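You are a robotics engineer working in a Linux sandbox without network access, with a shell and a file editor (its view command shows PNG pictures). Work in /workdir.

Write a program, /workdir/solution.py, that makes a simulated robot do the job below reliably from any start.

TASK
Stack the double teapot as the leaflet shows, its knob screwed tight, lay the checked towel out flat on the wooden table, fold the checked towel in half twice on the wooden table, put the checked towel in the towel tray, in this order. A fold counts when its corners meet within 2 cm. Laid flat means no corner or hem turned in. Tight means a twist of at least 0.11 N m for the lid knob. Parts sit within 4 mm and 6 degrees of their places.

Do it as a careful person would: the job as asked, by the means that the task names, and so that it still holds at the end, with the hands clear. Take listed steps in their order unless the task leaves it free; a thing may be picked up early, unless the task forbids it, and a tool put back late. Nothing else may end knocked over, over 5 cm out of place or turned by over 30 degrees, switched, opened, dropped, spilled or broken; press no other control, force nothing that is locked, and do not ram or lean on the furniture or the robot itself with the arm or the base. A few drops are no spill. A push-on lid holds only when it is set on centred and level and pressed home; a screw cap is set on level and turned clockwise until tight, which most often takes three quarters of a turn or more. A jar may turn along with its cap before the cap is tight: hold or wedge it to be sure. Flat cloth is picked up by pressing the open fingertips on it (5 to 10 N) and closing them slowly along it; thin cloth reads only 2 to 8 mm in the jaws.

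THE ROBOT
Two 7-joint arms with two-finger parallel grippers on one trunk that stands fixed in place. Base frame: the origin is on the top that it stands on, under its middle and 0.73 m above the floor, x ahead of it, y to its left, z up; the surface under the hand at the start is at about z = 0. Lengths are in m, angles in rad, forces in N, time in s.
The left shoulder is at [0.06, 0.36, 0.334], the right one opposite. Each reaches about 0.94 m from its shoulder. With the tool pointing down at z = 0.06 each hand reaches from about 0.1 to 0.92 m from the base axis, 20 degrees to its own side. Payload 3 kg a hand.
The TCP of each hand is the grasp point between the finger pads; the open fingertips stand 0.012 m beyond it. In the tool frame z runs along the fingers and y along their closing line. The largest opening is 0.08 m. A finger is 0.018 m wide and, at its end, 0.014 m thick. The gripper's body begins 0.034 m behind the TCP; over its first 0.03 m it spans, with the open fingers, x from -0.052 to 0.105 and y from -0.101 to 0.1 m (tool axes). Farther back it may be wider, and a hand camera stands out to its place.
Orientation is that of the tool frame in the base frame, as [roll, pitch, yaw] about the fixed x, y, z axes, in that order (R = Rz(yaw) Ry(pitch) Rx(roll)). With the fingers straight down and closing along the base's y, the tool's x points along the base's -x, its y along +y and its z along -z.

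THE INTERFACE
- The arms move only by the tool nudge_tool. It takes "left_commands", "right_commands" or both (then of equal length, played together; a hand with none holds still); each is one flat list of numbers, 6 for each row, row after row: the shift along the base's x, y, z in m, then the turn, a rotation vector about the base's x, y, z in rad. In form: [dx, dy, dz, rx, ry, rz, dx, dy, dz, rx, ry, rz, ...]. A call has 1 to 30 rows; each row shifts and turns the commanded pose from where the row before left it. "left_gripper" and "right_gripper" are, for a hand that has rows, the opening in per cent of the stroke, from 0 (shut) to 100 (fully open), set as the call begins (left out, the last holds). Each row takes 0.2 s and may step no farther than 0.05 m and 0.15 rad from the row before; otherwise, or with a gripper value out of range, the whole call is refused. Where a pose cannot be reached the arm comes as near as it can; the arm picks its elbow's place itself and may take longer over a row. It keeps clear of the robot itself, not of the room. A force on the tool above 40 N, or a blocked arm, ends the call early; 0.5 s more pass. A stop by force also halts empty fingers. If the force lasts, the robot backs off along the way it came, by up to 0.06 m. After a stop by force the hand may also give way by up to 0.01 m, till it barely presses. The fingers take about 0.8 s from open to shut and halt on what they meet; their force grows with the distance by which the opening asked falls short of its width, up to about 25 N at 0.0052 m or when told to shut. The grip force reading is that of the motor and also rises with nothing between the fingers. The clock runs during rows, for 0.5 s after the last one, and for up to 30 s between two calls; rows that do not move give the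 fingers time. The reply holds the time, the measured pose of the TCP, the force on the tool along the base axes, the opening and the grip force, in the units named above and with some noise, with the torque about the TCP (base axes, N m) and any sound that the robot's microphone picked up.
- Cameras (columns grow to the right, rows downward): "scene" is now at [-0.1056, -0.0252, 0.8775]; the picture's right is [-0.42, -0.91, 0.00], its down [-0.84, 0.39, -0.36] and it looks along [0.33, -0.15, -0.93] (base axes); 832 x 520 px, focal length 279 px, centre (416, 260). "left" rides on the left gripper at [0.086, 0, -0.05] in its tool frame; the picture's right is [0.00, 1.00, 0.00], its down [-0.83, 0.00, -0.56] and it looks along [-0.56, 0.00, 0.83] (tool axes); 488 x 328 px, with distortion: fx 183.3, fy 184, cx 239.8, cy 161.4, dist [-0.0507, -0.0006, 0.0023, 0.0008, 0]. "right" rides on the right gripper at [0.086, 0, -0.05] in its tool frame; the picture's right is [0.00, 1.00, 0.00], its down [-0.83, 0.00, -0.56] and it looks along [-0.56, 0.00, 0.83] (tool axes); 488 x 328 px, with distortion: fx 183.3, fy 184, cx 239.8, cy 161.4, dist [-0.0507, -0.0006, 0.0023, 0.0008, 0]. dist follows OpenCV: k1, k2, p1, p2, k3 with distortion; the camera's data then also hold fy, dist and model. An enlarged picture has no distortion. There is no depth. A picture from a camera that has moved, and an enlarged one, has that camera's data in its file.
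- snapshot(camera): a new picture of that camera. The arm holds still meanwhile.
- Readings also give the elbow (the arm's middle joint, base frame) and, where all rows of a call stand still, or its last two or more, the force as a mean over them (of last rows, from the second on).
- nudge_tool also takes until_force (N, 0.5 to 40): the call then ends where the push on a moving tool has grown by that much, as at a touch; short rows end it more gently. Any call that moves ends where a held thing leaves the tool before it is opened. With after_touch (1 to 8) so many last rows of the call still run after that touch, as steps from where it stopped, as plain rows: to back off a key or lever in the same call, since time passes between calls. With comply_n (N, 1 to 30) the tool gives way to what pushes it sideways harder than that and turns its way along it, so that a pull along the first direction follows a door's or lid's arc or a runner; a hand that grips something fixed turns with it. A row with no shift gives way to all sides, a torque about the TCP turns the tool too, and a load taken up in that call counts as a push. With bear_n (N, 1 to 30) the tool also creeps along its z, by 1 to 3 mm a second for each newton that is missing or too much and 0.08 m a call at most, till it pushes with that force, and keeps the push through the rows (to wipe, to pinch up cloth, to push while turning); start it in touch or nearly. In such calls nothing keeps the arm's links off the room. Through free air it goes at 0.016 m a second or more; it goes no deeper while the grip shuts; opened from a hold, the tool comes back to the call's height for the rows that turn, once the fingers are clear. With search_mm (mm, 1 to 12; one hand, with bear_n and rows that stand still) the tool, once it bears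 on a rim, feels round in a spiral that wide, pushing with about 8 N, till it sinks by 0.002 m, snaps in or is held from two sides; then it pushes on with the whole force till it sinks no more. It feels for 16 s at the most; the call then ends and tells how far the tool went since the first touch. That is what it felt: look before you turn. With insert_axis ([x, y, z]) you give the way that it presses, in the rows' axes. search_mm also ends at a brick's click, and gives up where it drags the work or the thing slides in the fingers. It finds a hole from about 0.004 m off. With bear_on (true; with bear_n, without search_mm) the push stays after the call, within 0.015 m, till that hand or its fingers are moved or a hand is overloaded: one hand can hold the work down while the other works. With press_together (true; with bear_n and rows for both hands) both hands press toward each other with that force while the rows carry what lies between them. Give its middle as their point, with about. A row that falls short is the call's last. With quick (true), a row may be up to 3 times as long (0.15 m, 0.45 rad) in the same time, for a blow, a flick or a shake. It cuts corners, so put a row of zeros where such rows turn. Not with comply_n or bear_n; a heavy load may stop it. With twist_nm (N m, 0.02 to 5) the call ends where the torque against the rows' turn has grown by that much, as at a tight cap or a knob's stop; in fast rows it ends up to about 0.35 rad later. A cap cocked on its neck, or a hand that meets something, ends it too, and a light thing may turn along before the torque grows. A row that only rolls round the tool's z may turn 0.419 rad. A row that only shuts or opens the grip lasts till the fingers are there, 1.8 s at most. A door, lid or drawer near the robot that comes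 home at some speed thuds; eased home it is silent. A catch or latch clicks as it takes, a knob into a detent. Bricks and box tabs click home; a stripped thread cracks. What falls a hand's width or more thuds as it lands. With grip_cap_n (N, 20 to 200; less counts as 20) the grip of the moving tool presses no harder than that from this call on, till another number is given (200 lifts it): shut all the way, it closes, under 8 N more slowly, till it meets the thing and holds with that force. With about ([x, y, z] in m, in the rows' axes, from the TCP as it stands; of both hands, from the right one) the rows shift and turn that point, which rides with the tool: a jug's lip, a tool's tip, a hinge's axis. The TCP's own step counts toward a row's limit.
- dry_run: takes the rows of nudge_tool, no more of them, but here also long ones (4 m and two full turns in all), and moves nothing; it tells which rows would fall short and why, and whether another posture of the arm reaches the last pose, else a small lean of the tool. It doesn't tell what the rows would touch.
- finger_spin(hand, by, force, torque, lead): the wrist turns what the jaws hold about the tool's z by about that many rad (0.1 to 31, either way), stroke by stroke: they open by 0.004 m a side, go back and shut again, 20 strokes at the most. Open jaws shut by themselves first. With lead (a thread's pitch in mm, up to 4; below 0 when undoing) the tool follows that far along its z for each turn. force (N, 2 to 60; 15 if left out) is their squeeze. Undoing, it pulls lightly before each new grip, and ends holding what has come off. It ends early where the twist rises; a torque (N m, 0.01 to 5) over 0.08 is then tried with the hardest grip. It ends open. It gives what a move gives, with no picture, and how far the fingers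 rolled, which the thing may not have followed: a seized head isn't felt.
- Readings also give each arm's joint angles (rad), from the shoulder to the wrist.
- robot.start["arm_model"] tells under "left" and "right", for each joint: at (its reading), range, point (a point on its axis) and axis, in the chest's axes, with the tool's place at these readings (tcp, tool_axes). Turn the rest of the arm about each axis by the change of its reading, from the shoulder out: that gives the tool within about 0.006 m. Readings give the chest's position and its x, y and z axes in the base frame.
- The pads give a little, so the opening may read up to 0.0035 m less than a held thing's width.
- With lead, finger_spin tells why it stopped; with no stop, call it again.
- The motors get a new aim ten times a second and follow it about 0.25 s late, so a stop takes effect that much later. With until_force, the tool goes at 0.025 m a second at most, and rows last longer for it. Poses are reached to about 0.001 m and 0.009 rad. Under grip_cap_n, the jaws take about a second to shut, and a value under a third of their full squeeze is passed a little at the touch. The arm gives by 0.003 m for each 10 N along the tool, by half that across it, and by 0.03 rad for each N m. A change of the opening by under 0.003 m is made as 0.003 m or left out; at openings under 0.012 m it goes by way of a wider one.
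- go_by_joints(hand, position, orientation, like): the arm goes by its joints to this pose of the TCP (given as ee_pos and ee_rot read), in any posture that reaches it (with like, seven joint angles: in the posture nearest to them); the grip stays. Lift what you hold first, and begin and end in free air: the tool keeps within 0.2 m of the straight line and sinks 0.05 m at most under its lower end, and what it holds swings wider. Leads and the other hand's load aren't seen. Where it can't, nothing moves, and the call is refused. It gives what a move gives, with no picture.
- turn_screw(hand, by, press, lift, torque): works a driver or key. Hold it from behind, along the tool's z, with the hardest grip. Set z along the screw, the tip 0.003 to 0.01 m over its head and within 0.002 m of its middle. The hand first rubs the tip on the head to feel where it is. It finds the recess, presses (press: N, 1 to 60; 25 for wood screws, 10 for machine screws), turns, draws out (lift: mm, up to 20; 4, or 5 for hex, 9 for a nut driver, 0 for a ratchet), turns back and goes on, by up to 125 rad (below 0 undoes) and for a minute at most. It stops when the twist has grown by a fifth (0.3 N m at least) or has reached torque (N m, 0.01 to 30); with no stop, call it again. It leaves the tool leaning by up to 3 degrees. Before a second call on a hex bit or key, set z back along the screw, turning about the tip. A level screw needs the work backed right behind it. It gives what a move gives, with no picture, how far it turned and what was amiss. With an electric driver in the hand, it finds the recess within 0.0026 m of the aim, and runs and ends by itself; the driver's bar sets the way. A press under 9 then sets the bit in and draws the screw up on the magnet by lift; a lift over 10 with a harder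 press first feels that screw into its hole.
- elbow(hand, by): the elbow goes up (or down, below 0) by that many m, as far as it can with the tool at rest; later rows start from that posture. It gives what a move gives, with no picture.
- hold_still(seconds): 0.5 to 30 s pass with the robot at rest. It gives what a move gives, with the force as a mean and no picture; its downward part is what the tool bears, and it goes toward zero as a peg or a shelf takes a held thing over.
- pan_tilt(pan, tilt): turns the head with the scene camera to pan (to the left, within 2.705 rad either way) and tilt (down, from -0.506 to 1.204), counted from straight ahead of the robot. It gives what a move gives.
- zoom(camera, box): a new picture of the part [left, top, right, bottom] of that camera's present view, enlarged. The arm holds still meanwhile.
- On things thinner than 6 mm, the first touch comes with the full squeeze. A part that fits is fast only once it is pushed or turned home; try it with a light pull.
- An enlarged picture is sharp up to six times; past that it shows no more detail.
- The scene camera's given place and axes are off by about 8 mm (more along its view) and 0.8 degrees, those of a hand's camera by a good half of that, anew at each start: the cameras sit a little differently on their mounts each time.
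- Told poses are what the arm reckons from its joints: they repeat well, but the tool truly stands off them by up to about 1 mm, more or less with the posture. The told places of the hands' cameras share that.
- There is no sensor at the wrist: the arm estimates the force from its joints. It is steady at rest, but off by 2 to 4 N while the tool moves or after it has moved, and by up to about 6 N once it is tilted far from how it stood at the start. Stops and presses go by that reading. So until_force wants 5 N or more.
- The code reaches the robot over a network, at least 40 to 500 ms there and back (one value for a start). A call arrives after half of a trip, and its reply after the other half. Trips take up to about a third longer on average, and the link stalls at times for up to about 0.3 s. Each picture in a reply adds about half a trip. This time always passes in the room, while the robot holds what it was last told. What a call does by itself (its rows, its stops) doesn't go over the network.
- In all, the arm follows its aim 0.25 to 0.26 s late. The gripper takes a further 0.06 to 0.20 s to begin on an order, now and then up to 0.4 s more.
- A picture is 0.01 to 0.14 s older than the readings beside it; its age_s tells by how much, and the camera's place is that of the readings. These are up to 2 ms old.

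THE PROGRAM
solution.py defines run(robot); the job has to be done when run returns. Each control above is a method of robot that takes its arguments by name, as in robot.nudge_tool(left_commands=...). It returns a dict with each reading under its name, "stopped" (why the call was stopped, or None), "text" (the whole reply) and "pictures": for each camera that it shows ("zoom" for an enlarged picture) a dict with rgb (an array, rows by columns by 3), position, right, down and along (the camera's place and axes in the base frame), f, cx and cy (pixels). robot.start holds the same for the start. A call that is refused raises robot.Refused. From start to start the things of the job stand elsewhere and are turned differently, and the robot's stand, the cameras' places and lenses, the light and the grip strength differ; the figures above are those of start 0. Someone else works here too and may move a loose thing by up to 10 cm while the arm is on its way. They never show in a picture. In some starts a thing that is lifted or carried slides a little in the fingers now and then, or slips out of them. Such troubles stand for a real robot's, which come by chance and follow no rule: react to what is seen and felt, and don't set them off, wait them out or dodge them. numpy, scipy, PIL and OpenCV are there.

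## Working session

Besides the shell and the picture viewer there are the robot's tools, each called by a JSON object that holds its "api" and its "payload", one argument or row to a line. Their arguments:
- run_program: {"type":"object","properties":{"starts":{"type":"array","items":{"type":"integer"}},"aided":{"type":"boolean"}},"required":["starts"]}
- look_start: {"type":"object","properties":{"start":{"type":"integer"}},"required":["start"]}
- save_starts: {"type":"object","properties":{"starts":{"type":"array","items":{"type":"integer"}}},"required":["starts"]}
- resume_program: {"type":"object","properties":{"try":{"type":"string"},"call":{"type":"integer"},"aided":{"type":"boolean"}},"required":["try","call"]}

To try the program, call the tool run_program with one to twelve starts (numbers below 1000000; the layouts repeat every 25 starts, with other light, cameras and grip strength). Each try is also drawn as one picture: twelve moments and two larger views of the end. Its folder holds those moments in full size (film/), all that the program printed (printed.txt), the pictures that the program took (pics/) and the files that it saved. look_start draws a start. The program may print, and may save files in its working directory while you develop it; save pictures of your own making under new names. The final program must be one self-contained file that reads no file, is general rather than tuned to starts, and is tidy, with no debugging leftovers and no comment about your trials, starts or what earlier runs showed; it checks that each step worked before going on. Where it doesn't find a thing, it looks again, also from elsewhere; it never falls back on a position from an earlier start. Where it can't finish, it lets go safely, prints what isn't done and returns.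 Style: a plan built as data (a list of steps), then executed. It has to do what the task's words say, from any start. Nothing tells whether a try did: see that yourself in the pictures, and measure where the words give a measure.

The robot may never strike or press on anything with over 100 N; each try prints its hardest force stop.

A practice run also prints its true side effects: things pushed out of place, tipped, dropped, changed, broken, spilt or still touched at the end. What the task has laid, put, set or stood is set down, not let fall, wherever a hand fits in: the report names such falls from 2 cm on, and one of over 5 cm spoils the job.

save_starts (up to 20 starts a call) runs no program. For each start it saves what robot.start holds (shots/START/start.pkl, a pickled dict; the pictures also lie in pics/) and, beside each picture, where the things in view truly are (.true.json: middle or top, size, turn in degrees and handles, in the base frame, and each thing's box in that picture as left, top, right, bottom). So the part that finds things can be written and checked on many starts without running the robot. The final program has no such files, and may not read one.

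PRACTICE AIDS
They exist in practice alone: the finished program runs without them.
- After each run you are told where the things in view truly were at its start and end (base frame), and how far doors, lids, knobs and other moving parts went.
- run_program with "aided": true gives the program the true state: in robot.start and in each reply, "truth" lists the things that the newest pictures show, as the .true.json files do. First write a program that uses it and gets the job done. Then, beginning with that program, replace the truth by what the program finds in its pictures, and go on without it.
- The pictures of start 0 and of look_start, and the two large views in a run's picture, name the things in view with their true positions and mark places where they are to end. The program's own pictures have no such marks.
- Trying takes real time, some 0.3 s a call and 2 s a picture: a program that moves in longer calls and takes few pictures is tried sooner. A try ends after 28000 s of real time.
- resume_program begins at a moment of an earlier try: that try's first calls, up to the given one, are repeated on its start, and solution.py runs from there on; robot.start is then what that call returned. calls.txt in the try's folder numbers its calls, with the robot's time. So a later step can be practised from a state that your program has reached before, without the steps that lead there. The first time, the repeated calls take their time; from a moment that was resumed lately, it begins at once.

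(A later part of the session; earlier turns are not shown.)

```bash
cd /workdir && cat src/c_view.py src/d_shapes.py src/e_fit.py
```

```text
# ---------------------------------------------------------------- cameras

HAND_CAMERA = Pose(np.array([0.086, 0.0, -0.05]), np.array([[0, -0.8275, -0.5615], [1, 0, 0], [0, -0.5615, 0.8275]]))
DIRECTIONS = 8


def hand_pixels(tool, points):
    """Where points fall in the plain picture of a hand camera."""
    local = carry(inverse(compose(tool, HAND_CAMERA)), points)
    xy = local[:, :2] / np.maximum(local[:, 2:], 1e-3)
    return 183.6 * xy * (1 - 0.05 * np.minimum((xy ** 2).sum(1, keepdims=True), 3)) + [240, 162]


def sample(image, pixels, outside=0.0):
    """Interpolated values of an image at an array of pixel positions."""
    flat = pixels.reshape(-1, 2)
    padded = np.zeros(((len(flat) // 512 + 1) * 512, 2), np.float32)
    padded[:len(flat)] = np.clip(flat, -9, 9999)
    values = cv2.remap(image, padded.reshape(-1, 512, 2), None, cv2.INTER_LINEAR, borderValue=(outside,) * 4)
    return values.reshape((-1,) + image.shape[2:])[:len(flat)].reshape(pixels.shape[:-1] + image.shape[2:])


def disc(radius):
    return cv2.getStructuringElement(cv2.MORPH_ELLIPSE, (2 * int(radius) + 1,) * 2)


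def hues(rgb):
    """Red and blue against green, as logarithms."""
    log = np.log(cv2.GaussianBlur(np.asarray(rgb, np.float32), (0, 0), 0.7) + 2)
    return log[..., ::2] - log[..., 1:2]


def wood_hue(rgb):
    """The hue of the table in this light: the commonest warm one."""
    values = hues(rgb).reshape(-1, 2)
    wood = np.array([0.24, -0.4])
    for reach in (0.25, 0.15, 0.08, 0.08):
        wood = np.median(np.vstack([values[norm(values - wood) < reach], wood]), axis=0)
    return wood


def colour_classes(rgb, wood):
    red, blue = np.moveaxis(hues(rgb) - wood, -1, 0)
    cool = blue > 0.16 - 0.15 * np.clip(red, -0.4, 0)
    grey = cool & (red > -0.42) & (red < 0.05)
    wooden = ~cool & (blue > -0.5) & (red > -0.2) & (red < 0.4)
    level = rgb.mean(2) / np.median(rgb.mean(2)[wooden] if wooden.any() else rgb)
    reddish = (red > 0.2) & (blue > 0.15)
    white = np.median(blue[reddish]) if reddish.sum() > 30 else 0.37
    cloth = (blue > 0.6 * white) & (blue < white + 0.1 + 0.2 * np.maximum(red, 0)) & (red > -0.5 * white - 0.09) & (level > 0.2)
    cloth |= (red > 0.2) & (blue > 0.22 * white) & (blue < white + 0.3) & (level > 0.15)
    classes = dict(wood=wooden, cool=cool, grey=grey, dark=grey & (level < 0.85), light=grey & (level > 0.6), blue=cool & (red < -0.42),
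                   yellow=(blue <= -0.5) & (red < 0.18), cloth=cloth, check=cloth & (blue > 0.8 * white) & (red > 0.13 - 0.5 * white))
    return {name: mask.astype(np.float32) for name, mask in classes.items()}


class View:
    """An enlarged picture with its camera, corrected by the measured error of the camera's mount."""

    def __init__(self, picture, mount, wood):
        self.told = Pose(np.array(picture["position"]), Rotation.from_matrix(
            np.column_stack([picture[key] for key in ("right", "down", "along")])).as_matrix())
        self.f, self.centre = picture["f"], np.array([picture["cx"], picture["cy"]]) - 0.5
        self.rgb = cv2.GaussianBlur(np.asarray(picture["rgb"], np.float32), (0, 0), 0.9)
        self.clear = np.zeros(self.rgb.shape[:2], np.float32)
        self.clear[3:-3, 3:-3] = 1
        level = cv2.GaussianBlur(self.rgb.mean(2), (0, 0), 3)[..., None] + 0.2 * np.median(self.rgb) + 3
        self.slopes = [cv2.Sobel(self.rgb, -1, *order, scale=0.125) / level for order in ((1, 0), (0, 1))]
        self.colours, self.spreads = colour_classes(self.rgb, wood), {}
        self.remount(mount)

    def remount(self, mount):
        self.camera = compose(self.told, Pose(mount[:3], turn(mount[3:])))
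        return self

    def project(self, points):
        local = (points - self.camera.p) @ self.camera.R
        return self.f * local[..., :2] / np.maximum(local[..., 2:], 1e-3) + self.centre

    def scale(self, point):
        """Pixels to the metre at a point."""
        return self.f / max((point - self.camera.p) @ self.camera.R[:, 2], 1e-3)

    def on_plane(self, pixels, z):
        rays = np.concatenate([(pixels - self.centre) / self.f, np.ones(pixels.shape[:-1] + (1,))], -1) @ self.camera.R.T
        return self.camera.p + rays * (z - self.camera.p[2]) / np.minimum(rays[..., 2:], -1e-3)

    def sees(self, points):
        return sample(self.clear, self.project(points)) > 0.5

    def hide(self, points, margin=2):
        """Leaves out the part of the picture that a convex body covers."""
        hull = cv2.convexHull(np.clip(self.project(points), -9999, 9999).round().astype(np.int32))
        cv2.fillConvexPoly(self.clear, hull, 0)
        cv2.polylines(self.clear, [hull], True, 0, 2 * margin)

    def paint(self, colour, points):
        """At which of the points a colour shows."""
        return sample(self.colours[colour] * self.clear, self.project(points)) > 0.5

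    def edge(self, dx, dy, normals):
        """From 0 to 1: how clearly slopes make an edge across the normals."""
        across = ((dx * normals[..., :1] + dy * normals[..., 1:]) ** 2).mean(-1)
        total = (dx ** 2 + dy ** 2).mean(-1) + 1e-9
        return (across / total) ** 4 * across / (across + 0.035 ** 2), np.sqrt(across)

    def spread(self, reach):
        """For each direction, the clearest edge within reach of each pixel."""
        if reach not in self.spreads:
            normals = heading(np.arange(DIRECTIONS) * np.pi / DIRECTIONS)[:, :2].astype(np.float32)
            self.spreads[reach] = np.array([cv2.dilate(self.edge(*self.slopes, n)[0], disc(reach)) for n in normals])
        return self.spreads[reach]

    def match(self, pixels, normals, reach):
        """For points of a contour: the edge that each belongs to, and how clear that is."""
        steps = np.linspace(-reach - 1, reach + 1, 2 * int(reach + 1) * 2 + 1)
        probes = pixels[:, None] + steps[:, None] * normals[:, None]
        clarity, height = self.edge(*(sample(s, probes) for s in self.slopes), normals[:, None])
        before, here, after = height[:, :-2], height[:, 1:-1], height[:, 2:]
        merit = clarity[:, 1:-1] * np.sqrt(here) * ((here >= before) & (here > after)) / (1 + 2 * (steps[1:-1] / reach) ** 2)
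        best = np.arange(len(pixels)), merit.argmax(1)
        fine = 0.5 * (before - after)[best] / np.minimum((before + after - 2 * here)[best], -1e-9)
        offset = steps[1:-1][best[1]] + np.clip(fine, -0.5, 0.5) * (steps[1] - steps[0])
        return pixels + offset[:, None] * normals, clarity[:, 1:-1][best] * (merit[best] > 0)


def hand_boxes(gap):
    """The hand as boxes (low and high corners) in the tool's frame; the fingers come first."""
    fingers = [((-wide, gap / 2, back), (wide, gap / 2 + thick, front))
               for wide, thick, back, front in ((0.009, 0.016, -0.01, 0.012), (0.011, 0.027, -0.034, -0.01))]
    fingers += [((low[0], -high[1], low[2]), (high[0], -low[1], high[2])) for low, high in fingers]
    return np.array(fingers + [((-0.027, -0.101, -0.11), (0.027, 0.101, -0.034)), ((-0.052, -0.02, -0.11), (0, 0.02, -0.034)),
                               ((0, -0.025, -0.11), (0.112, 0.025, -0.034)), ((-0.046, -0.046, -0.2), (0.046, 0.046, -0.11))])


def box(low, high):
    return np.array(list(itertools.product(*zip(low, high))))


def look(arm, points=None):
    """An enlarged picture of the points, or of all in sight, by the arm's camera."""
    pixels = np.array([[0, 0], [488, 328]]) if points is None else np.clip(hand_pixels(arm.pose, points), 0, [488, 328])
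    middle, size = (pixels.min(0) + pixels.max(0)) / 2, np.ptp(pixels, axis=0)
    half = np.array([244, 164]) * np.clip(max(size / [488, 328]), 1 / 6, 1)
    middle = np.clip(middle, half, [488, 328] - half)
    frame = [int(round(v)) for v in np.r_[middle - half, middle + half]]
    picture = arm.rig.call("zoom", camera=arm.name, box=frame)["pictures"]["zoom"]
    if arm.wood is None:
        arm.wood = wood_hue(picture["rgb"])
    view = View(picture, arm.mount, arm.wood)
    for low, high in hand_boxes(arm.gap)[:4]:
        view.hide(carry(arm.pose, box(low, high)), 4)
    return view


# ---------------------------------------------------------------- the things' shapes (sizes in mm)

AROUND = heading(np.arange(64) * np.pi / 32)
BOARD_TOP = 0.010


def circles(*profile, every=1):
    """Points on circles given as (radius, height)."""
    return np.vstack([(r * AROUND[::every] + h * UP) / 1000 for r, h in profile])


def line(*corners):
    """Points along a line through corners given as (x, height)."""
    return np.vstack([np.linspace([a[0], 0, a[1]], [b[0], 0, b[1]], 4) for a, b in zip(corners, corners[1:])]) / 1000


def tube(points, radius):
    return (points[:, None] + radius / 1000 * np.vstack([np.eye(3), -np.eye(3)])).reshape(-1, 3)


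def ball(middle, radius):
    return middle + radius * unit(box([-1] * 3, [1] * 3).tolist() + np.vstack([np.eye(3), -np.eye(3)]).tolist())


def axes_tilted(*tilts):
    """Upright, and all round at each of these tilts in degrees."""
    return [UP] + [np.cos(rad(tilt)) * UP + np.sin(rad(tilt)) * way for tilt in tilts for way in AROUND[::8 if tilt < 12 else 4 if tilt < 45 else 2]]


# edges: (number of probes, points of a convex piece), from the top down; colours: (class, points); hulls: convex
# pieces that make it up; axes: the ways it may lean; limbs: the colours that tell how it is turned.
class Kind:
    def __init__(self, name, edges, colours, hulls, axes, limbs=()):
        self.name, self.edges, self.colours, self.hulls, self.axes, self.limbs = name, edges, colours, hulls, axes, limbs
        self.solid = np.vstack(hulls)
        self.height = self.solid[:, 2].max()
        self.centre, self.radius = UP * self.height / 2, norm(hulls[0][:, :2]).max()

    def resting(self, middle, axis=UP):
        """Its pose with its middle above a point, its lowest point between the table's and the board's top."""
        R = swing(UP, axis)
        return Pose(at_height(middle - R @ self.centre, BOARD_TOP / 2 - (self.solid @ R[2]).min()), R)


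def pot(name, rim, body, handle, spout, axes):
    edges = [(50, circles(rim[0])), (50, circles(rim[1])), (60, circles(*body))]
    hulls = [circles((0.7 * body[0][0], 0), *body, *rim, every=2)] + np.split(tube(handle, 11), 3) + np.split(tube(spout, 11), 3)
    return Kind(name, edges, [("blue", circles(*body[3:], every=4)), ("cool", circles((0.6 * rim[0][0], rim[0][1]), every=8))],
                hulls, axes, [("grey", handle[2:9]), ("blue", spout[2:])])


KETTLE = pot("kettle", [(41.8, 100), (45.45, 100)], [(66, 18), (71, 38), (70, 49), (67.5, 58), (61, 69), (52, 79)],
             line((72, 81), (98, 84), (109, 73), (109, 29)), line((-78, 37), (-94, 51), (-99, 71), (-105, 91)), [UP])
TEAPOT = pot("teapot", [(27, 79), (30, 79)], [(47, 20), (53, 33), (52, 41), (49, 49), (43, 56), (36, 62)],
             line((54, 59), (74, 60), (82, 51), (82, 23)), line((-62, 35), (-70, 49), (-72, 60), (-75, 69)), axes_tilted(8, 16))
STRAINER = Kind("strainer",
                [(50, circles((29.5, 55))), (40, circles((27.2, 55))), (40, circles((22.75, 44))),
                 (40, circles((29.5, 46), (29.5, 55))), (40, circles((21, 0), (23, 44)))],
                [("grey", circles((12, 42), (0, 30), every=8))],
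                [circles((21, 0), (22, 22), (29.5, 46), (29.5, 55), every=4)], axes_tilted(8, 16, 79))
LID = Kind("lid", [(24, circles((2.2, 21), (2.2, 39))), (70, circles((29.7, 15))), (50, circles((29.7, 7), (29.7, 15)))],
           [("blue", circles((13, 20), (22, 17), every=8))],
           [circles((26, 0), (29.7, 15), (15, 20), every=4), circles((2, 21), (2, 30), (2, 39), every=16)], axes_tilted(8, 16, 24))
COLLAR = Kind("collar", [(60, circles((14.2, 8))), (20, circles((4, 8))), (20, circles((3.3, 6.1)))],
              [("grey", circles((9, 8), every=4))], [circles((14.2, 0), (14.2, 8), every=4)], axes_tilted(10, 20, 32))
KNOB = Kind("knob", [(30, circles((8, 20))), (40, circles((12.5, 16))), (50, circles((12.3, 0), (12.5, 16)))],
            [("dark", circles((3, 20), (7, 20), every=8))], [circles((12.5, 0), (12.5, 16), (8, 20), every=4)], axes_tilted(11, 24, 90))


def sheet(corner, first, second, step):
    """Points that cover a parallelogram."""
    a, b = (np.linspace(0, 1, int(norm(side) / step) + 2) for side in (np.array(first), np.array(second)))
    return (np.array(corner) + a[:, None, None] * first + b[:, None] * second).reshape(-1, 3)


BOARD_HALF = np.array([0.16, 0.145])
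BOARD_EDGES = [(160, box([*-BOARD_HALF, BOARD_TOP], [*BOARD_HALF, BOARD_TOP])[::2])]
LEAFLET_FACE = np.array([-0.0965, 0, 0.265])
LEAFLET_SOLID = np.vstack([sheet([x, -0.21, 0], [0, 0.42, 0], LEAFLET_FACE * [way, 1, 1], 0.025) for x, way in ((0, 1), (-0.193, -1))])
LEAFLET_COLOURS = [("light", np.vstack([np.linspace([0, -0.2, 0], [0, 0.2, 0], 11) + share * LEAFLET_FACE for share in (0.03, 0.3)])),
                   ("wood", np.vstack([np.linspace([0.01, -0.2, 0], [0.01, 0.2, 0], 11), box([-0.01, -0.225, 0], [0, 0.225, 0])]))]
TRAY_HALF, TRAY_TOP = np.array([0.1025, 0.135]), 0.03
TRAY_RIM = np.vstack([np.linspace(a, b, 25) for a, b in itertools.combinations(box([*-TRAY_HALF, TRAY_TOP], [*TRAY_HALF, TRAY_TOP])[::2], 2)
                      if (a == b).sum() == 2])


def tilt_of(pose):
    return angle_between(pose.R[:, 2], UP)


# ---------------------------------------------------------------- finding shapes in pictures

def contour(edges, pose, view, density=1.0):
    """The edges that a thing shows: evenly spread points in its own frame, and their normals in the picture."""
    found, hulls = [(np.zeros((0, 3)), np.zeros((0, 2)))], []
    eye = carry(inverse(pose), view.camera.p)
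    for count, points in edges:
        flat = points[0, 2] == points[-1, 2]
        if flat and eye[2] < points[0, 2] + 0.2 * norm(eye[:2]):
            continue
        pixels = view.project(carry(pose, points))
        ring = cv2.convexHull(pixels.astype(np.float32), returnPoints=False).ravel()
        ring = np.r_[ring, ring[0]]
        sides = np.diff(pixels[ring], axis=0)
        run, outward = np.r_[0, np.cumsum(norm(sides))], unit(sides[:, ::-1] * [1, -1])
        marks = (np.arange(int(count * density)) + 0.5) * run[-1] / int(count * density)
        spots = np.column_stack([np.interp(marks, run, c) for c in np.hstack([points, pixels])[ring].T])
        outside = [(spots[:, 3:] @ normals.T - offsets).max(1) for normals, offsets in hulls]
        shown = np.ones(len(marks), bool)
        if hulls and not flat:
            shown = np.min(outside, axis=0) > 1
        elif hulls and (points[0, ::2] < edges[0][1][0, ::2]).all():
            shown = outside[-1] < -1
        hulls.append((outward, (outward * pixels[ring[1:]]).sum(1)))
        found.append((spots[shown, :3], outward[np.clip(np.searchsorted(run, marks) - 1, 0, len(sides) - 1)][shown]))
    return tuple(np.vstack(column) for column in zip(*found))


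def matches(edges, pose, view, reach):
    """The contour's points in view, their normals, and the edges found within reach (m) with their clarity."""
    points, normals = contour(edges, pose, view)
    seen = view.sees(carry(pose, points))
    pixels = view.project(carry(pose, points[seen]))
    return (points[seen], normals[seen]) + view.match(pixels, normals[seen], max(1.5, reach * view.scale(pose.p)))


def misfit(pose, view, found):
    points, normals, edges, _ = found
    return ((view.project(carry(pose, points)) - edges) * normals).sum(1)


def robust_misfit(pose, view, found, size):
    errors = misfit(pose, view, found)
    return np.sign(errors) * size * np.sqrt(found[3] * np.log1p((errors / size) ** 2))


def quality(edges, pose, views):
    """The share of the contour that the pictures bear out."""
    marks = []
    for view in views:
        found = matches(edges, pose, view, 0.0005)
        marks.append(found[3] / (1 + (misfit(pose, view, found) / max(1.0, 0.0005 * view.scale(pose.p))) ** 4))
    return np.concatenate(marks).sum() / max(sum(map(len, marks)), 0.4 * sum(count for count, _ in edges))


def refine(edges, pose, views, doubt, reaches=(0.002, 0.001, 0.0006)):
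    """The pose that fits the edges best; doubt tells how far it may shift and turn about its own axes."""
    pivot, x = edges[0][1].mean(0), np.zeros(6)

    def stirred(x):
        return shifted(about(pose, pivot, turn(x[3:])), x[:3])

    def errors(x, found, size):
        now = stirred(x)
        return np.concatenate([robust_misfit(now, view, f, size) for view, f in zip(views, found)] + [x / doubt])

    for reach in reaches:
        found = [matches(edges, stirred(x), view, reach) for view in views]
        x = least_squares(errors, x, args=(found, 0.4 + 300 * reach), x_scale=[1, 1, 1, 30, 30, 30], method="lm", max_nfev=60).x
    return stirred(x)


def lattice(step, *spans):
    """Shifts in steps, up to the spans along x, y and z."""
    axes = [np.arange(-int(span / step + 0.5), int(span / step + 0.5) + 1) * step for span in spans]
    return np.stack(np.meshgrid(*axes), -1).reshape(-1, len(spans))


def scan(edges, pose, views, step, span, rise):
    """The score and the best of the poses shifted by up to span sideways and rise up or down."""
    shifts = lattice(step, span, span, rise)
    total, count = np.zeros(len(shifts)), np.zeros(len(shifts))
    for view in views:
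        points, normals = contour(edges, pose, view, 0.4)
        spread = view.spread(int(np.clip(0.6 * step * view.scale(pose.p), 1, 12)))
        pixels = np.clip(view.project(carry(pose, points) + shifts[:, None]) + 0.5, 0, np.array(spread.shape[:0:-1]) - 1).astype(int)
        columns, rows = pixels[..., 0], pixels[..., 1]
        seen = view.clear[rows, columns]
        total += (spread[np.round(bearing(normals) * DIRECTIONS / np.pi).astype(int) % DIRECTIONS, rows, columns] * seen).sum(1)
        count += seen.sum(1)
    scores = total / np.maximum(count, 0.16 * sum(n for n, _ in edges))
    return scores.max(), shifted(pose, shifts[scores.argmax()])


def colour_share(colours, views, place):
    """How much of the coloured points, put somewhere by place(points), shows its colour."""
    total, count = 0.0, 0.0
    for view in views:
        for name, points in colours:
            pixels = view.project(place(points))
            seen = sample(view.clear, pixels)
            total, count = total + (sample(view.colours[name], pixels) * seen).sum(-1), count + seen.sum(-1)
    return total / np.maximum(count, 0.6 * sum(len(points) for _, points in colours))


def best(scored, count=1):
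    return sorted(scored, key=lambda entry: -entry[0])[:count]


FREE, LEVEL, FLAT = ((0.01, 0.01, rise, tip, tip, 1e-4) for rise, tip in ((0.004, 0.3), (0.004, 0.001), (0.00005, 0.001)))


def fit(kind, poses, views, span, rise=0.005, doubt=FREE, thorough=False):
    """The score and the pose of a thing that is within span of one of these poses, the first being the likeliest."""
    def polished(pose):
        pose = refine(kind.edges, scan(kind.edges, pose, views, 0.0007, 0.002, min(rise, 0.0014))[1], views, doubt, (0.001, 0.0006))
        colour = colour_share(kind.colours, views, lambda points: carry(pose, points))
        return quality(kind.edges, pose, views) * min(1.0, 0.25 + colour), pose

    rough = [scan(kind.edges, pose, views, max(span / 5, 0.0007), span, rise) for pose in poses]
    results = [polished(refine(kind.edges, pose, views, doubt, (0.002, 0.001))) for _, pose in rough[:1] + best(rough[1:], 2)]
    if thorough:
        pose = best(results)[0][1]
        results += [polished(about(pose, kind.edges[0][1].mean(0), turn(rad(5) * way))) for way in AROUND[::16]]
    return best(results)[0]


def with_limbs(kind, pose, views):
    """The pose turned about its axis to where handle and spout are seen, and how well they are."""
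    angles = rad(np.arange(360))
    turns = pose.R @ turn(angles[:, None] * UP)
    shares = colour_share(kind.limbs, views, lambda points: pose.p + np.einsum("aij,nj->ani", turns, points))
    peak = np.convolve(np.tile(shares, 3), np.ones(7), "same")[360:720].argmax()
    near = np.arange(peak - 14, peak + 15)
    weights = np.maximum(shares[near % 360] - 0.6 * shares[peak], 0) + 1e-9
    return shares[peak], Pose(pose.p, pose.R @ turn(UP * rad(near @ weights / weights.sum())))


def candidates(kind, views, spots, count):
    """The spots at which the colours speak most for a thing."""
    inside, around = (colour_share(colours, views, lambda points: spots[:, None] + points + UP * BOARD_TOP / 2)
                      for colours in (kind.colours, [("wood", (1.3 * kind.radius + 0.005) * AROUND[::4] + kind.centre)]))
    scores, chosen = inside * (0.3 + around), []
    while len(chosen) < count and scores.max() > 0.25:
        close = norm(spots - spots[scores.argmax()]) < kind.radius
        weights = np.maximum(scores[close] - 0.8 * scores.max(), 0)
        chosen.append(weights @ spots[close] / weights.sum())
        scores[close] = 0
    return chosen


def detect(kind, views, spots):
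    """Scores and poses of what may be the thing at or near the spots, the likeliest first."""
    found = []
    for spot in candidates(kind, views, spots, 5):
        near = [view for view in views if view.sees(spot + kind.centre)] or views
        found.append(fit(kind, [kind.resting(spot, axis) for axis in kind.axes], near[:2], 0.015, 0))
        if found[-1][0] > 0.55:
            break
    return best(found, 3)


def find_board(views, kettle, facing):
    """The board that the kettle stands on, with its x axis near the direction facing."""
    tries = [scan(BOARD_EDGES, Pose(at_height(kettle.p, 0), turned(facing + rad(a))), views, 0.004, 0.12, 0) for a in range(-10, 11, 2)]
    return refine(BOARD_EDGES, best(tries)[0][1], views, (0.01, 0.01, 1e-5, 1e-4, 1e-4, 0.1), (0.005, 0.003))


def find_leaflet(views, spots, facing):
    """Score and pose of the foot of the leaflet's front."""
    found = []
    for R in (turned(facing + rad(a)) for a in range(-27, 28, 3)):
        scores = colour_share(LEAFLET_COLOURS, views, lambda points: spots[:, None] + points @ R.T)
        found.append((scores.max(), Pose(spots[scores > scores.max() - 0.01].mean(0), R)))
    return best(found)[0]
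```

```bash
cd /workdir && cat src/f_table.py src/g_scene.py src/h_survey.py
```

```text
# ---------------------------------------------------------------- the table

CELL = 0.005
GRID = np.stack(np.meshgrid(np.arange(-0.15, 1.15, CELL), np.arange(-1.1, 0.6, CELL), [0.0]), -1)[:, :, 0]


def painted(views, colour, points=GRID):
    return np.any([view.paint(colour, points) for view in views], axis=0)


def largest(mask):
    _, labels, stats, _ = cv2.connectedComponentsWithStats(mask.astype(np.uint8))
    return labels == 1 + stats[1:, cv2.CC_STAT_AREA].argmax() if len(stats) > 1 else mask


def grown(mask, cells):
    """The mask grown by that many cells, or shrunk if they are below 0."""
    return (cv2.dilate if cells > 0 else cv2.erode)(mask.astype(np.uint8), disc(abs(cells))) > 0


def filled(mask):
    return cv2.fillConvexPoly(np.zeros(mask.shape, np.uint8), cv2.convexHull(cv2.findNonZero(mask.astype(np.uint8))), 1) > 0


class Table:
    """Its top as far as it was seen, with the directions out (to the front edge) and along (to the right)."""

    def __init__(self, views):
        self.bare = largest(grown(grown(painted(views, "wood"), -1), 1))
        if self.bare.sum() * CELL ** 2 < 0.1:
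            raise Trouble("the table is not in view")
        self.top = filled(self.bare)
        rim = GRID[self.bare & grown(~self.bare & painted(views, "cool") & ~grown(self.top, -5), 2)]
        angles = rad(np.arange(-20, 66, 0.5))
        depths = rim @ heading(angles).T
        limits = np.percentile(depths, 95, axis=0)
        index = np.exp(-np.abs(depths - limits) / 0.012).sum(0).argmax()
        self.facing, self.edge = angles[index], np.median(depths[depths[:, index] > limits[index] - 0.025, index]) - CELL / 2
        self.out, self.along = heading(self.facing), heading(self.facing - np.pi / 2)

    def spots(self, middle, reach, every=1):
        points = GRID[::every, ::every][grown(self.top, 2)[::every, ::every]]
        return points[norm((points - middle)[:, :2]) < reach]


def find_tray(views):
    """The tray's pose, with y along its length, or None unless all of it is in view."""
    points = GRID[largest(grown(grown(painted(views, "yellow", GRID + UP * TRAY_TOP), -1), 1))]
    if len(points) < 100:
        return None
    middle, size, angle = cv2.minAreaRect(points[:, :2].astype(np.float32))
    if np.abs(np.sort(size) - 2 * TRAY_HALF).max() > 0.025:
        return None
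    return Pose(at_height(middle, 0), turned(rad(angle) + (size[0] > size[1]) * np.pi / 2))


# ---------------------------------------------------------------- what stands where, and ways round it

def box_distance(points, low, high):
    beyond = np.maximum(low - points, points - high)
    return norm(np.maximum(beyond, 0)) + np.minimum(beyond.max(-1), 0)


def segment_distance(points, a, b):
    share = np.clip((points - a) @ (b - a) / ((b - a) @ (b - a) + 1e-12), 0, 1)
    return norm(points - a - share[:, None] * (b - a))


def within_reach(arm, pose):
    """The pose, drawn toward the shoulder or pushed from it till the arm reaches it."""
    step = -0.008 * arm.strain(pose) * heading(arm.azimuth(pose.p))
    for _ in range(40):
        if not arm.strain(pose):
            break
        pose = shifted(pose, step)
    return pose


class Scene:
    """The robot and all that it knows of the table."""

    def __init__(self, robot):
        self.rig = Rig(robot)
        self.left, self.right = self.arms = self.rig.left, self.rig.right
        self.table = self.board = self.leaflet = self.tray = self.towel = self.outline = None
        self.things, self.stacked = {}, [KETTLE]

    def obstacles(self, things=None, without=()):
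        """Points on all that stands on the table."""
        things = self.things if things is None else things
        solids = [(pose, kind.solid) for kind, pose in things.items() if kind not in without]
        solids += [(self.leaflet, LEAFLET_SOLID), (self.tray, TRAY_RIM)]
        return np.vstack([-UP] + [carry(pose, points) for pose, points in solids if pose is not None])

    def off_board(self, points):
        """How far points are outside the board's outline."""
        if self.board is None:
            return np.ones(points.shape[:-1])
        return box_distance(carry(inverse(self.board), points)[..., :2], -BOARD_HALF, BOARD_HALF)

    def headroom(self, tool, gap):
        """How far the fingers, and the rest of the hand, are above table and board."""
        corners = carry(tool, np.array([box(*corner) for corner in hand_boxes(gap)]))
        heights = (corners[..., 2] - BOARD_TOP * (self.off_board(corners) < 0.003)).min(1)
        return heights[:4].min(), heights[4:].min()

    def room(self, arm, tool, gap, points):
        """The least distance from the hand and the arm to the points."""
        elbow, wrist, _ = arm.joints(tool)
        knuckle = tool.p - WRIST_BACK * tool.R[:, 2]
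        links = min(segment_distance(points, a, b).min() - radius
                    for a, b, radius in ((knuckle, wrist, 0.065), (wrist, elbow, 0.07), (elbow, arm.shoulder, 0.08)))
        local = carry(inverse(tool), points[norm(points - tool.p) < 0.25])
        hand = box_distance(local[:, None], *hand_boxes(gap).transpose(1, 0, 2)).min(initial=0.1)
        return min(links, hand, wrist[2] - 0.08, self.headroom(tool, gap)[1])

    def travel(self, arm, goal, **options):
        """Moves the arm to the goal by the lowest way that is clear, also for what it holds."""
        points, gap = self.obstacles(), max(arm.gap, options.get("gap", 0))
        tree, ways = cKDTree(points), []

        def room(tool):
            held = 1.0 if arm.load is None else tree.query(carry(compose(tool, arm.load.pose), arm.load.kind.solid))[0].min()
            return min(held, self.room(arm, tool, gap, points))

        start = arm.pose
        ends = [(end.p, 0.7 * room(end) - 0.001) for end in (start, goal)]
        for height in (0, 0.12, 0.17, 0.22, 0.27, 0.32, 0.38):
            stops = [within_reach(arm, Pose(at_height(end.p, height), end.R)) for end in (start, goal) if height > end.p[2] + 0.01] + [goal]
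            poses = [arm.leg(a, b)(u) for a, b in zip([start] + stops, stops)
                     for u in np.linspace(0, 1, 3 + int(norm(b.p - a.p) / 0.02 + abs(arm.roll(b) - arm.roll(a)) / 0.2))]
            slack = min(room(pose) - min([0.02] + [least + 0.15 * norm(pose.p - p) for p, least in ends]) for pose in poses)
            ways.append((slack, stops))
            if slack >= 0:
                break
        slack, stops = best(ways)[0]
        if slack < -0.012:
            raise Trouble("no clear way for the %s arm" % arm.name)
        arm.go(*stops, **options)


# ---------------------------------------------------------------- looking for the things

PARTS = [TEAPOT, LID, STRAINER, KNOB, COLLAR]
SURE = 0.33
PARKED = Pose(np.array([0.46, 0.36, 0.38]), tool_rot(np.pi))
# Poses from which the kettle's rim shows how the camera sits: yaw from the arm's direction, height, shift in the tool's x and y.
RIM_VIEWS = [(225, 0.29, -0.06, 0), (320, 0.21, -0.02, 0.03), (225, 0.17, 0, -0.02), (115, 0.21, -0.01, 0.03)]


def overhead(scene, point, height=0.44):
    """A pose of the right hand from which its camera looks nearly straight down on the point."""
    out = scene.table.out
    return within_reach(scene.right, Pose(at_height(point - 0.03 * out, height), tool_rot(scene.table.facing + np.pi, unit(-UP - 0.2 * out))))


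def look_at_patch(scene, middle, along=0.185, out=0.125):
    return look(scene.right, at_height(middle, 0) + box([-along, -out, 0], [along, out, 0]) @ [scene.table.along, scene.table.out, UP])


def hide_thing(views, kind, pose):
    for view, hull in itertools.product(views, kind.hulls):
        view.hide(carry(pose, hull))


def spot_kettle(scene):
    """A wide view of the table, and about where the kettle is in it."""
    arm = scene.right
    for azimuth in rad([15, -15, 45]):
        lookout = Pose(at_height(arm.shoulder + 0.5 * heading(azimuth), 0.47), tool_rot(azimuth + rad(190), unit(-UP - 0.2 * heading(azimuth))))
        scene.rig.follow({hand: [within_reach(hand, Pose(at_height(hand.pose.p, max(hand.pose.p[2], 0.38)), hand.pose.R)), goal]
                          for hand, goal in ((arm, lookout), (scene.left, PARKED))}, gap=STROKE)
        view = look(arm)
        scene.table = Table([view])
        spots = candidates(KETTLE, [view], scene.table.spots(arm.shoulder, 0.9, 2), 1)
        if spots:
            return view, spots[0]
    raise Trouble("the kettle is not in view")


def calibrate(scene):
    """Measures the kettle's place and the error of the camera's mount from views of the kettle's rim."""
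    arm, kettle, rim = scene.right, scene.things[KETTLE], KETTLE.edges[:2]
    views, poses = [], []
    for yaw, height, x, y in RIM_VIEWS:
        R = tool_rot(arm.azimuth(kettle.p) + rad(yaw))
        scene.travel(arm, within_reach(arm, Pose(at_height(kettle.p, height) + R @ [x, y, 0], R)))
        views.append(look(arm, ball(kettle.p + UP * KETTLE.height, 0.062)))
        poses.append(fit(KETTLE, [shifted(kettle, UP * z) for z in (-0.008, 0, 0.008)], views[-1:], 0.016, 0.003, LEVEL)[1])

    def errors(x, found, size):
        pose = shifted(kettle, np.r_[x[6:], 0])
        return np.concatenate([robust_misfit(pose, view.remount(x[:6]), f, size) for view, f in zip(views, found)] + [x[:3] / 0.004, x[3:6] / 0.008])

    x = np.r_[arm.mount, 0, 0]
    for size in (3.0, 0.8, 0.6):
        found = [matches(rim, pose, view, 0.0008) for pose, view in zip(poses, views)]
        x = least_squares(errors, x, args=(found, size), x_scale=0.001).x
        errors(x, found, size)
        poses = [shifted(kettle, np.r_[x[6:], 0])] * len(views)
    if min(quality(rim, poses[0], [view]) for view in views) < 0.45:
        raise Trouble("the views of the kettle do not agree")
    arm.mount, scene.things[KETTLE] = x[:6], poses[0]


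def survey(scene):
    """Finds the table's edge, the board, the leaflet, the tray, the kettle and the loose parts."""
    arm = scene.right
    scene.things.clear()
    wide, spot = spot_kettle(scene)
    out, along = scene.table.out, scene.table.along
    middle = spot + 0.05 * along + 0.07 * out
    arm.go(overhead(scene, middle))
    whole = look_at_patch(scene, middle, 0.4, 0.26)
    tiles = [look_at_patch(scene, middle + 0.17 * i * along + 0.11 * j * out) for i in (-1, 1) for j in (-1, 1)]
    found = detect(KETTLE, [whole], scene.table.spots(middle, 0.4))
    if not found or found[0][0] < SURE:
        raise Trouble("the kettle is not in view")
    kettle = found[0][1]
    scene.things[KETTLE] = Pose(at_height(kettle.p + UP * 0.1 @ kettle.R.T, BOARD_TOP), np.eye(3))
    spots = scene.table.spots(kettle.p, 0.55, 2)
    score, leaflet = find_leaflet([wide, whole], spots[(spots - kettle.p) @ out < -0.08], scene.table.facing)
    scene.leaflet = leaflet if score > 0.7 else None
    calibrate(scene)
    for view in [wide, whole] + tiles:
        view.remount(arm.mount)
    scene.table, scene.tray = Table([wide, whole]), find_tray([wide])
    scene.board = find_board([whole], scene.things[KETTLE], scene.table.facing)
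    scene.things[KETTLE] = with_limbs(KETTLE, scene.things[KETTLE], tiles)[1]
    hide_thing(tiles, KETTLE, scene.things[KETTLE])
    for kind in PARTS:
        found = detect(kind, tiles, scene.table.spots(middle, 0.5))
        if found and found[0][0] > 0.4:
            scene.things[kind] = with_limbs(kind, found[0][1], tiles)[1] if kind.limbs else found[0][1]
            hide_thing(tiles, kind, scene.things[kind])
    for kind in PARTS:
        if kind not in scene.things:
            seek(scene, kind, middle, tiles)


def close_views(scene, kind, pose):
    """Two pictures of a thing from close by, taken where nothing hides it."""
    arm, middle = scene.right, carry(pose, kind.centre)
    points, options = scene.obstacles(without=[kind]), []
    above = points[points[:, 2] > middle[2]].tolist() + [-UP]
    for yaw, rise in itertools.product(rad(np.arange(0, 360, 20)), (0.1, 0.15)):
        R = tool_rot(yaw)
        pair = [within_reach(arm, Pose(middle + R @ [-0.02, side, -rise - kind.height / 2], R)) for side in (-0.045, 0.045)]
        if not all(arm.reaches(tool) and hand_pixels(tool, middle[None])[0, 1] < 195 for tool in pair):
            continue
        room = min(scene.room(arm, tool, STROKE, points) for tool in pair)
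        sight = min(segment_distance(np.array(above), middle, carry(tool, HAND_CAMERA.p)).min() for tool in pair) - kind.radius
        if room > 0.012:
            options.append((60 * min(sight, 0.005) - 0.3 * abs(arm.roll(pair[0]) - arm.roll(arm.pose)) - 6 * rise, pair))
    if not options:
        raise Trouble("no place from which to look at the " + kind.name)
    views = []
    for tool in sorted(best(options)[0][1], key=lambda tool: norm(tool.p - arm.pose.p)):
        scene.travel(arm, tool, gap=STROKE)
        views.append(look(arm, ball(middle, norm(kind.solid - kind.centre).max() + 0.015)))
    return views


def inspect(scene, kind, pose):
    """Measures a thing that should be near the pose; tells whether it is there."""
    views = close_views(scene, kind, pose)
    middle = carry(pose, kind.centre)
    guesses = [kind.resting(middle, axis) for axis in kind.axes]
    if middle[2] > 0.09:
        guesses = [shifted(guess, middle - carry(guess, kind.centre)) for guess in guesses]
    score, pose = fit(kind, guesses, views, 0.012, thorough=True)
    if score > SURE:
        scene.things[kind] = with_limbs(kind, pose, views)[1] if kind.limbs else pose
    else:
        scene.things.pop(kind, None)
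    return score > SURE


def seek(scene, kind, near, views=()):
    """Looks for a loose part, first near a point and then from other places over the table."""
    scene.things.pop(kind, None)
    out, along, kettle = scene.table.out, scene.table.along, scene.things[KETTLE].p
    places = [near, near + 0.12 * along] + [kettle + a * along + b * out for a, b in ((0.2, 0.12), (-0.15, 0.12), (0.2, -0.1), (-0.15, -0.1), (-0.45, 0))]
    for place in [None] * bool(views) + places:
        if place is not None:
            scene.travel(scene.right, overhead(scene, place, 0.36), gap=STROKE)
            views = [look_at_patch(scene, place, 0.21, 0.15)]
            for other, pose in scene.things.items():
                hide_thing(views, other, pose)
        for score, pose in detect(kind, views, scene.table.spots(near, 0.9))[:2]:
            if score > 0.15 and inspect(scene, kind, pose):
                return
    raise Trouble("the %s is nowhere to be seen" % kind.name)


def locate(scene, kind):
    """The pose of a loose part as it is now."""
    last = scene.things.get(kind)
    if last is None or not inspect(scene, kind, last):
        seek(scene, kind, (last or scene.things[KETTLE]).p)
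    return scene.things[kind]
```

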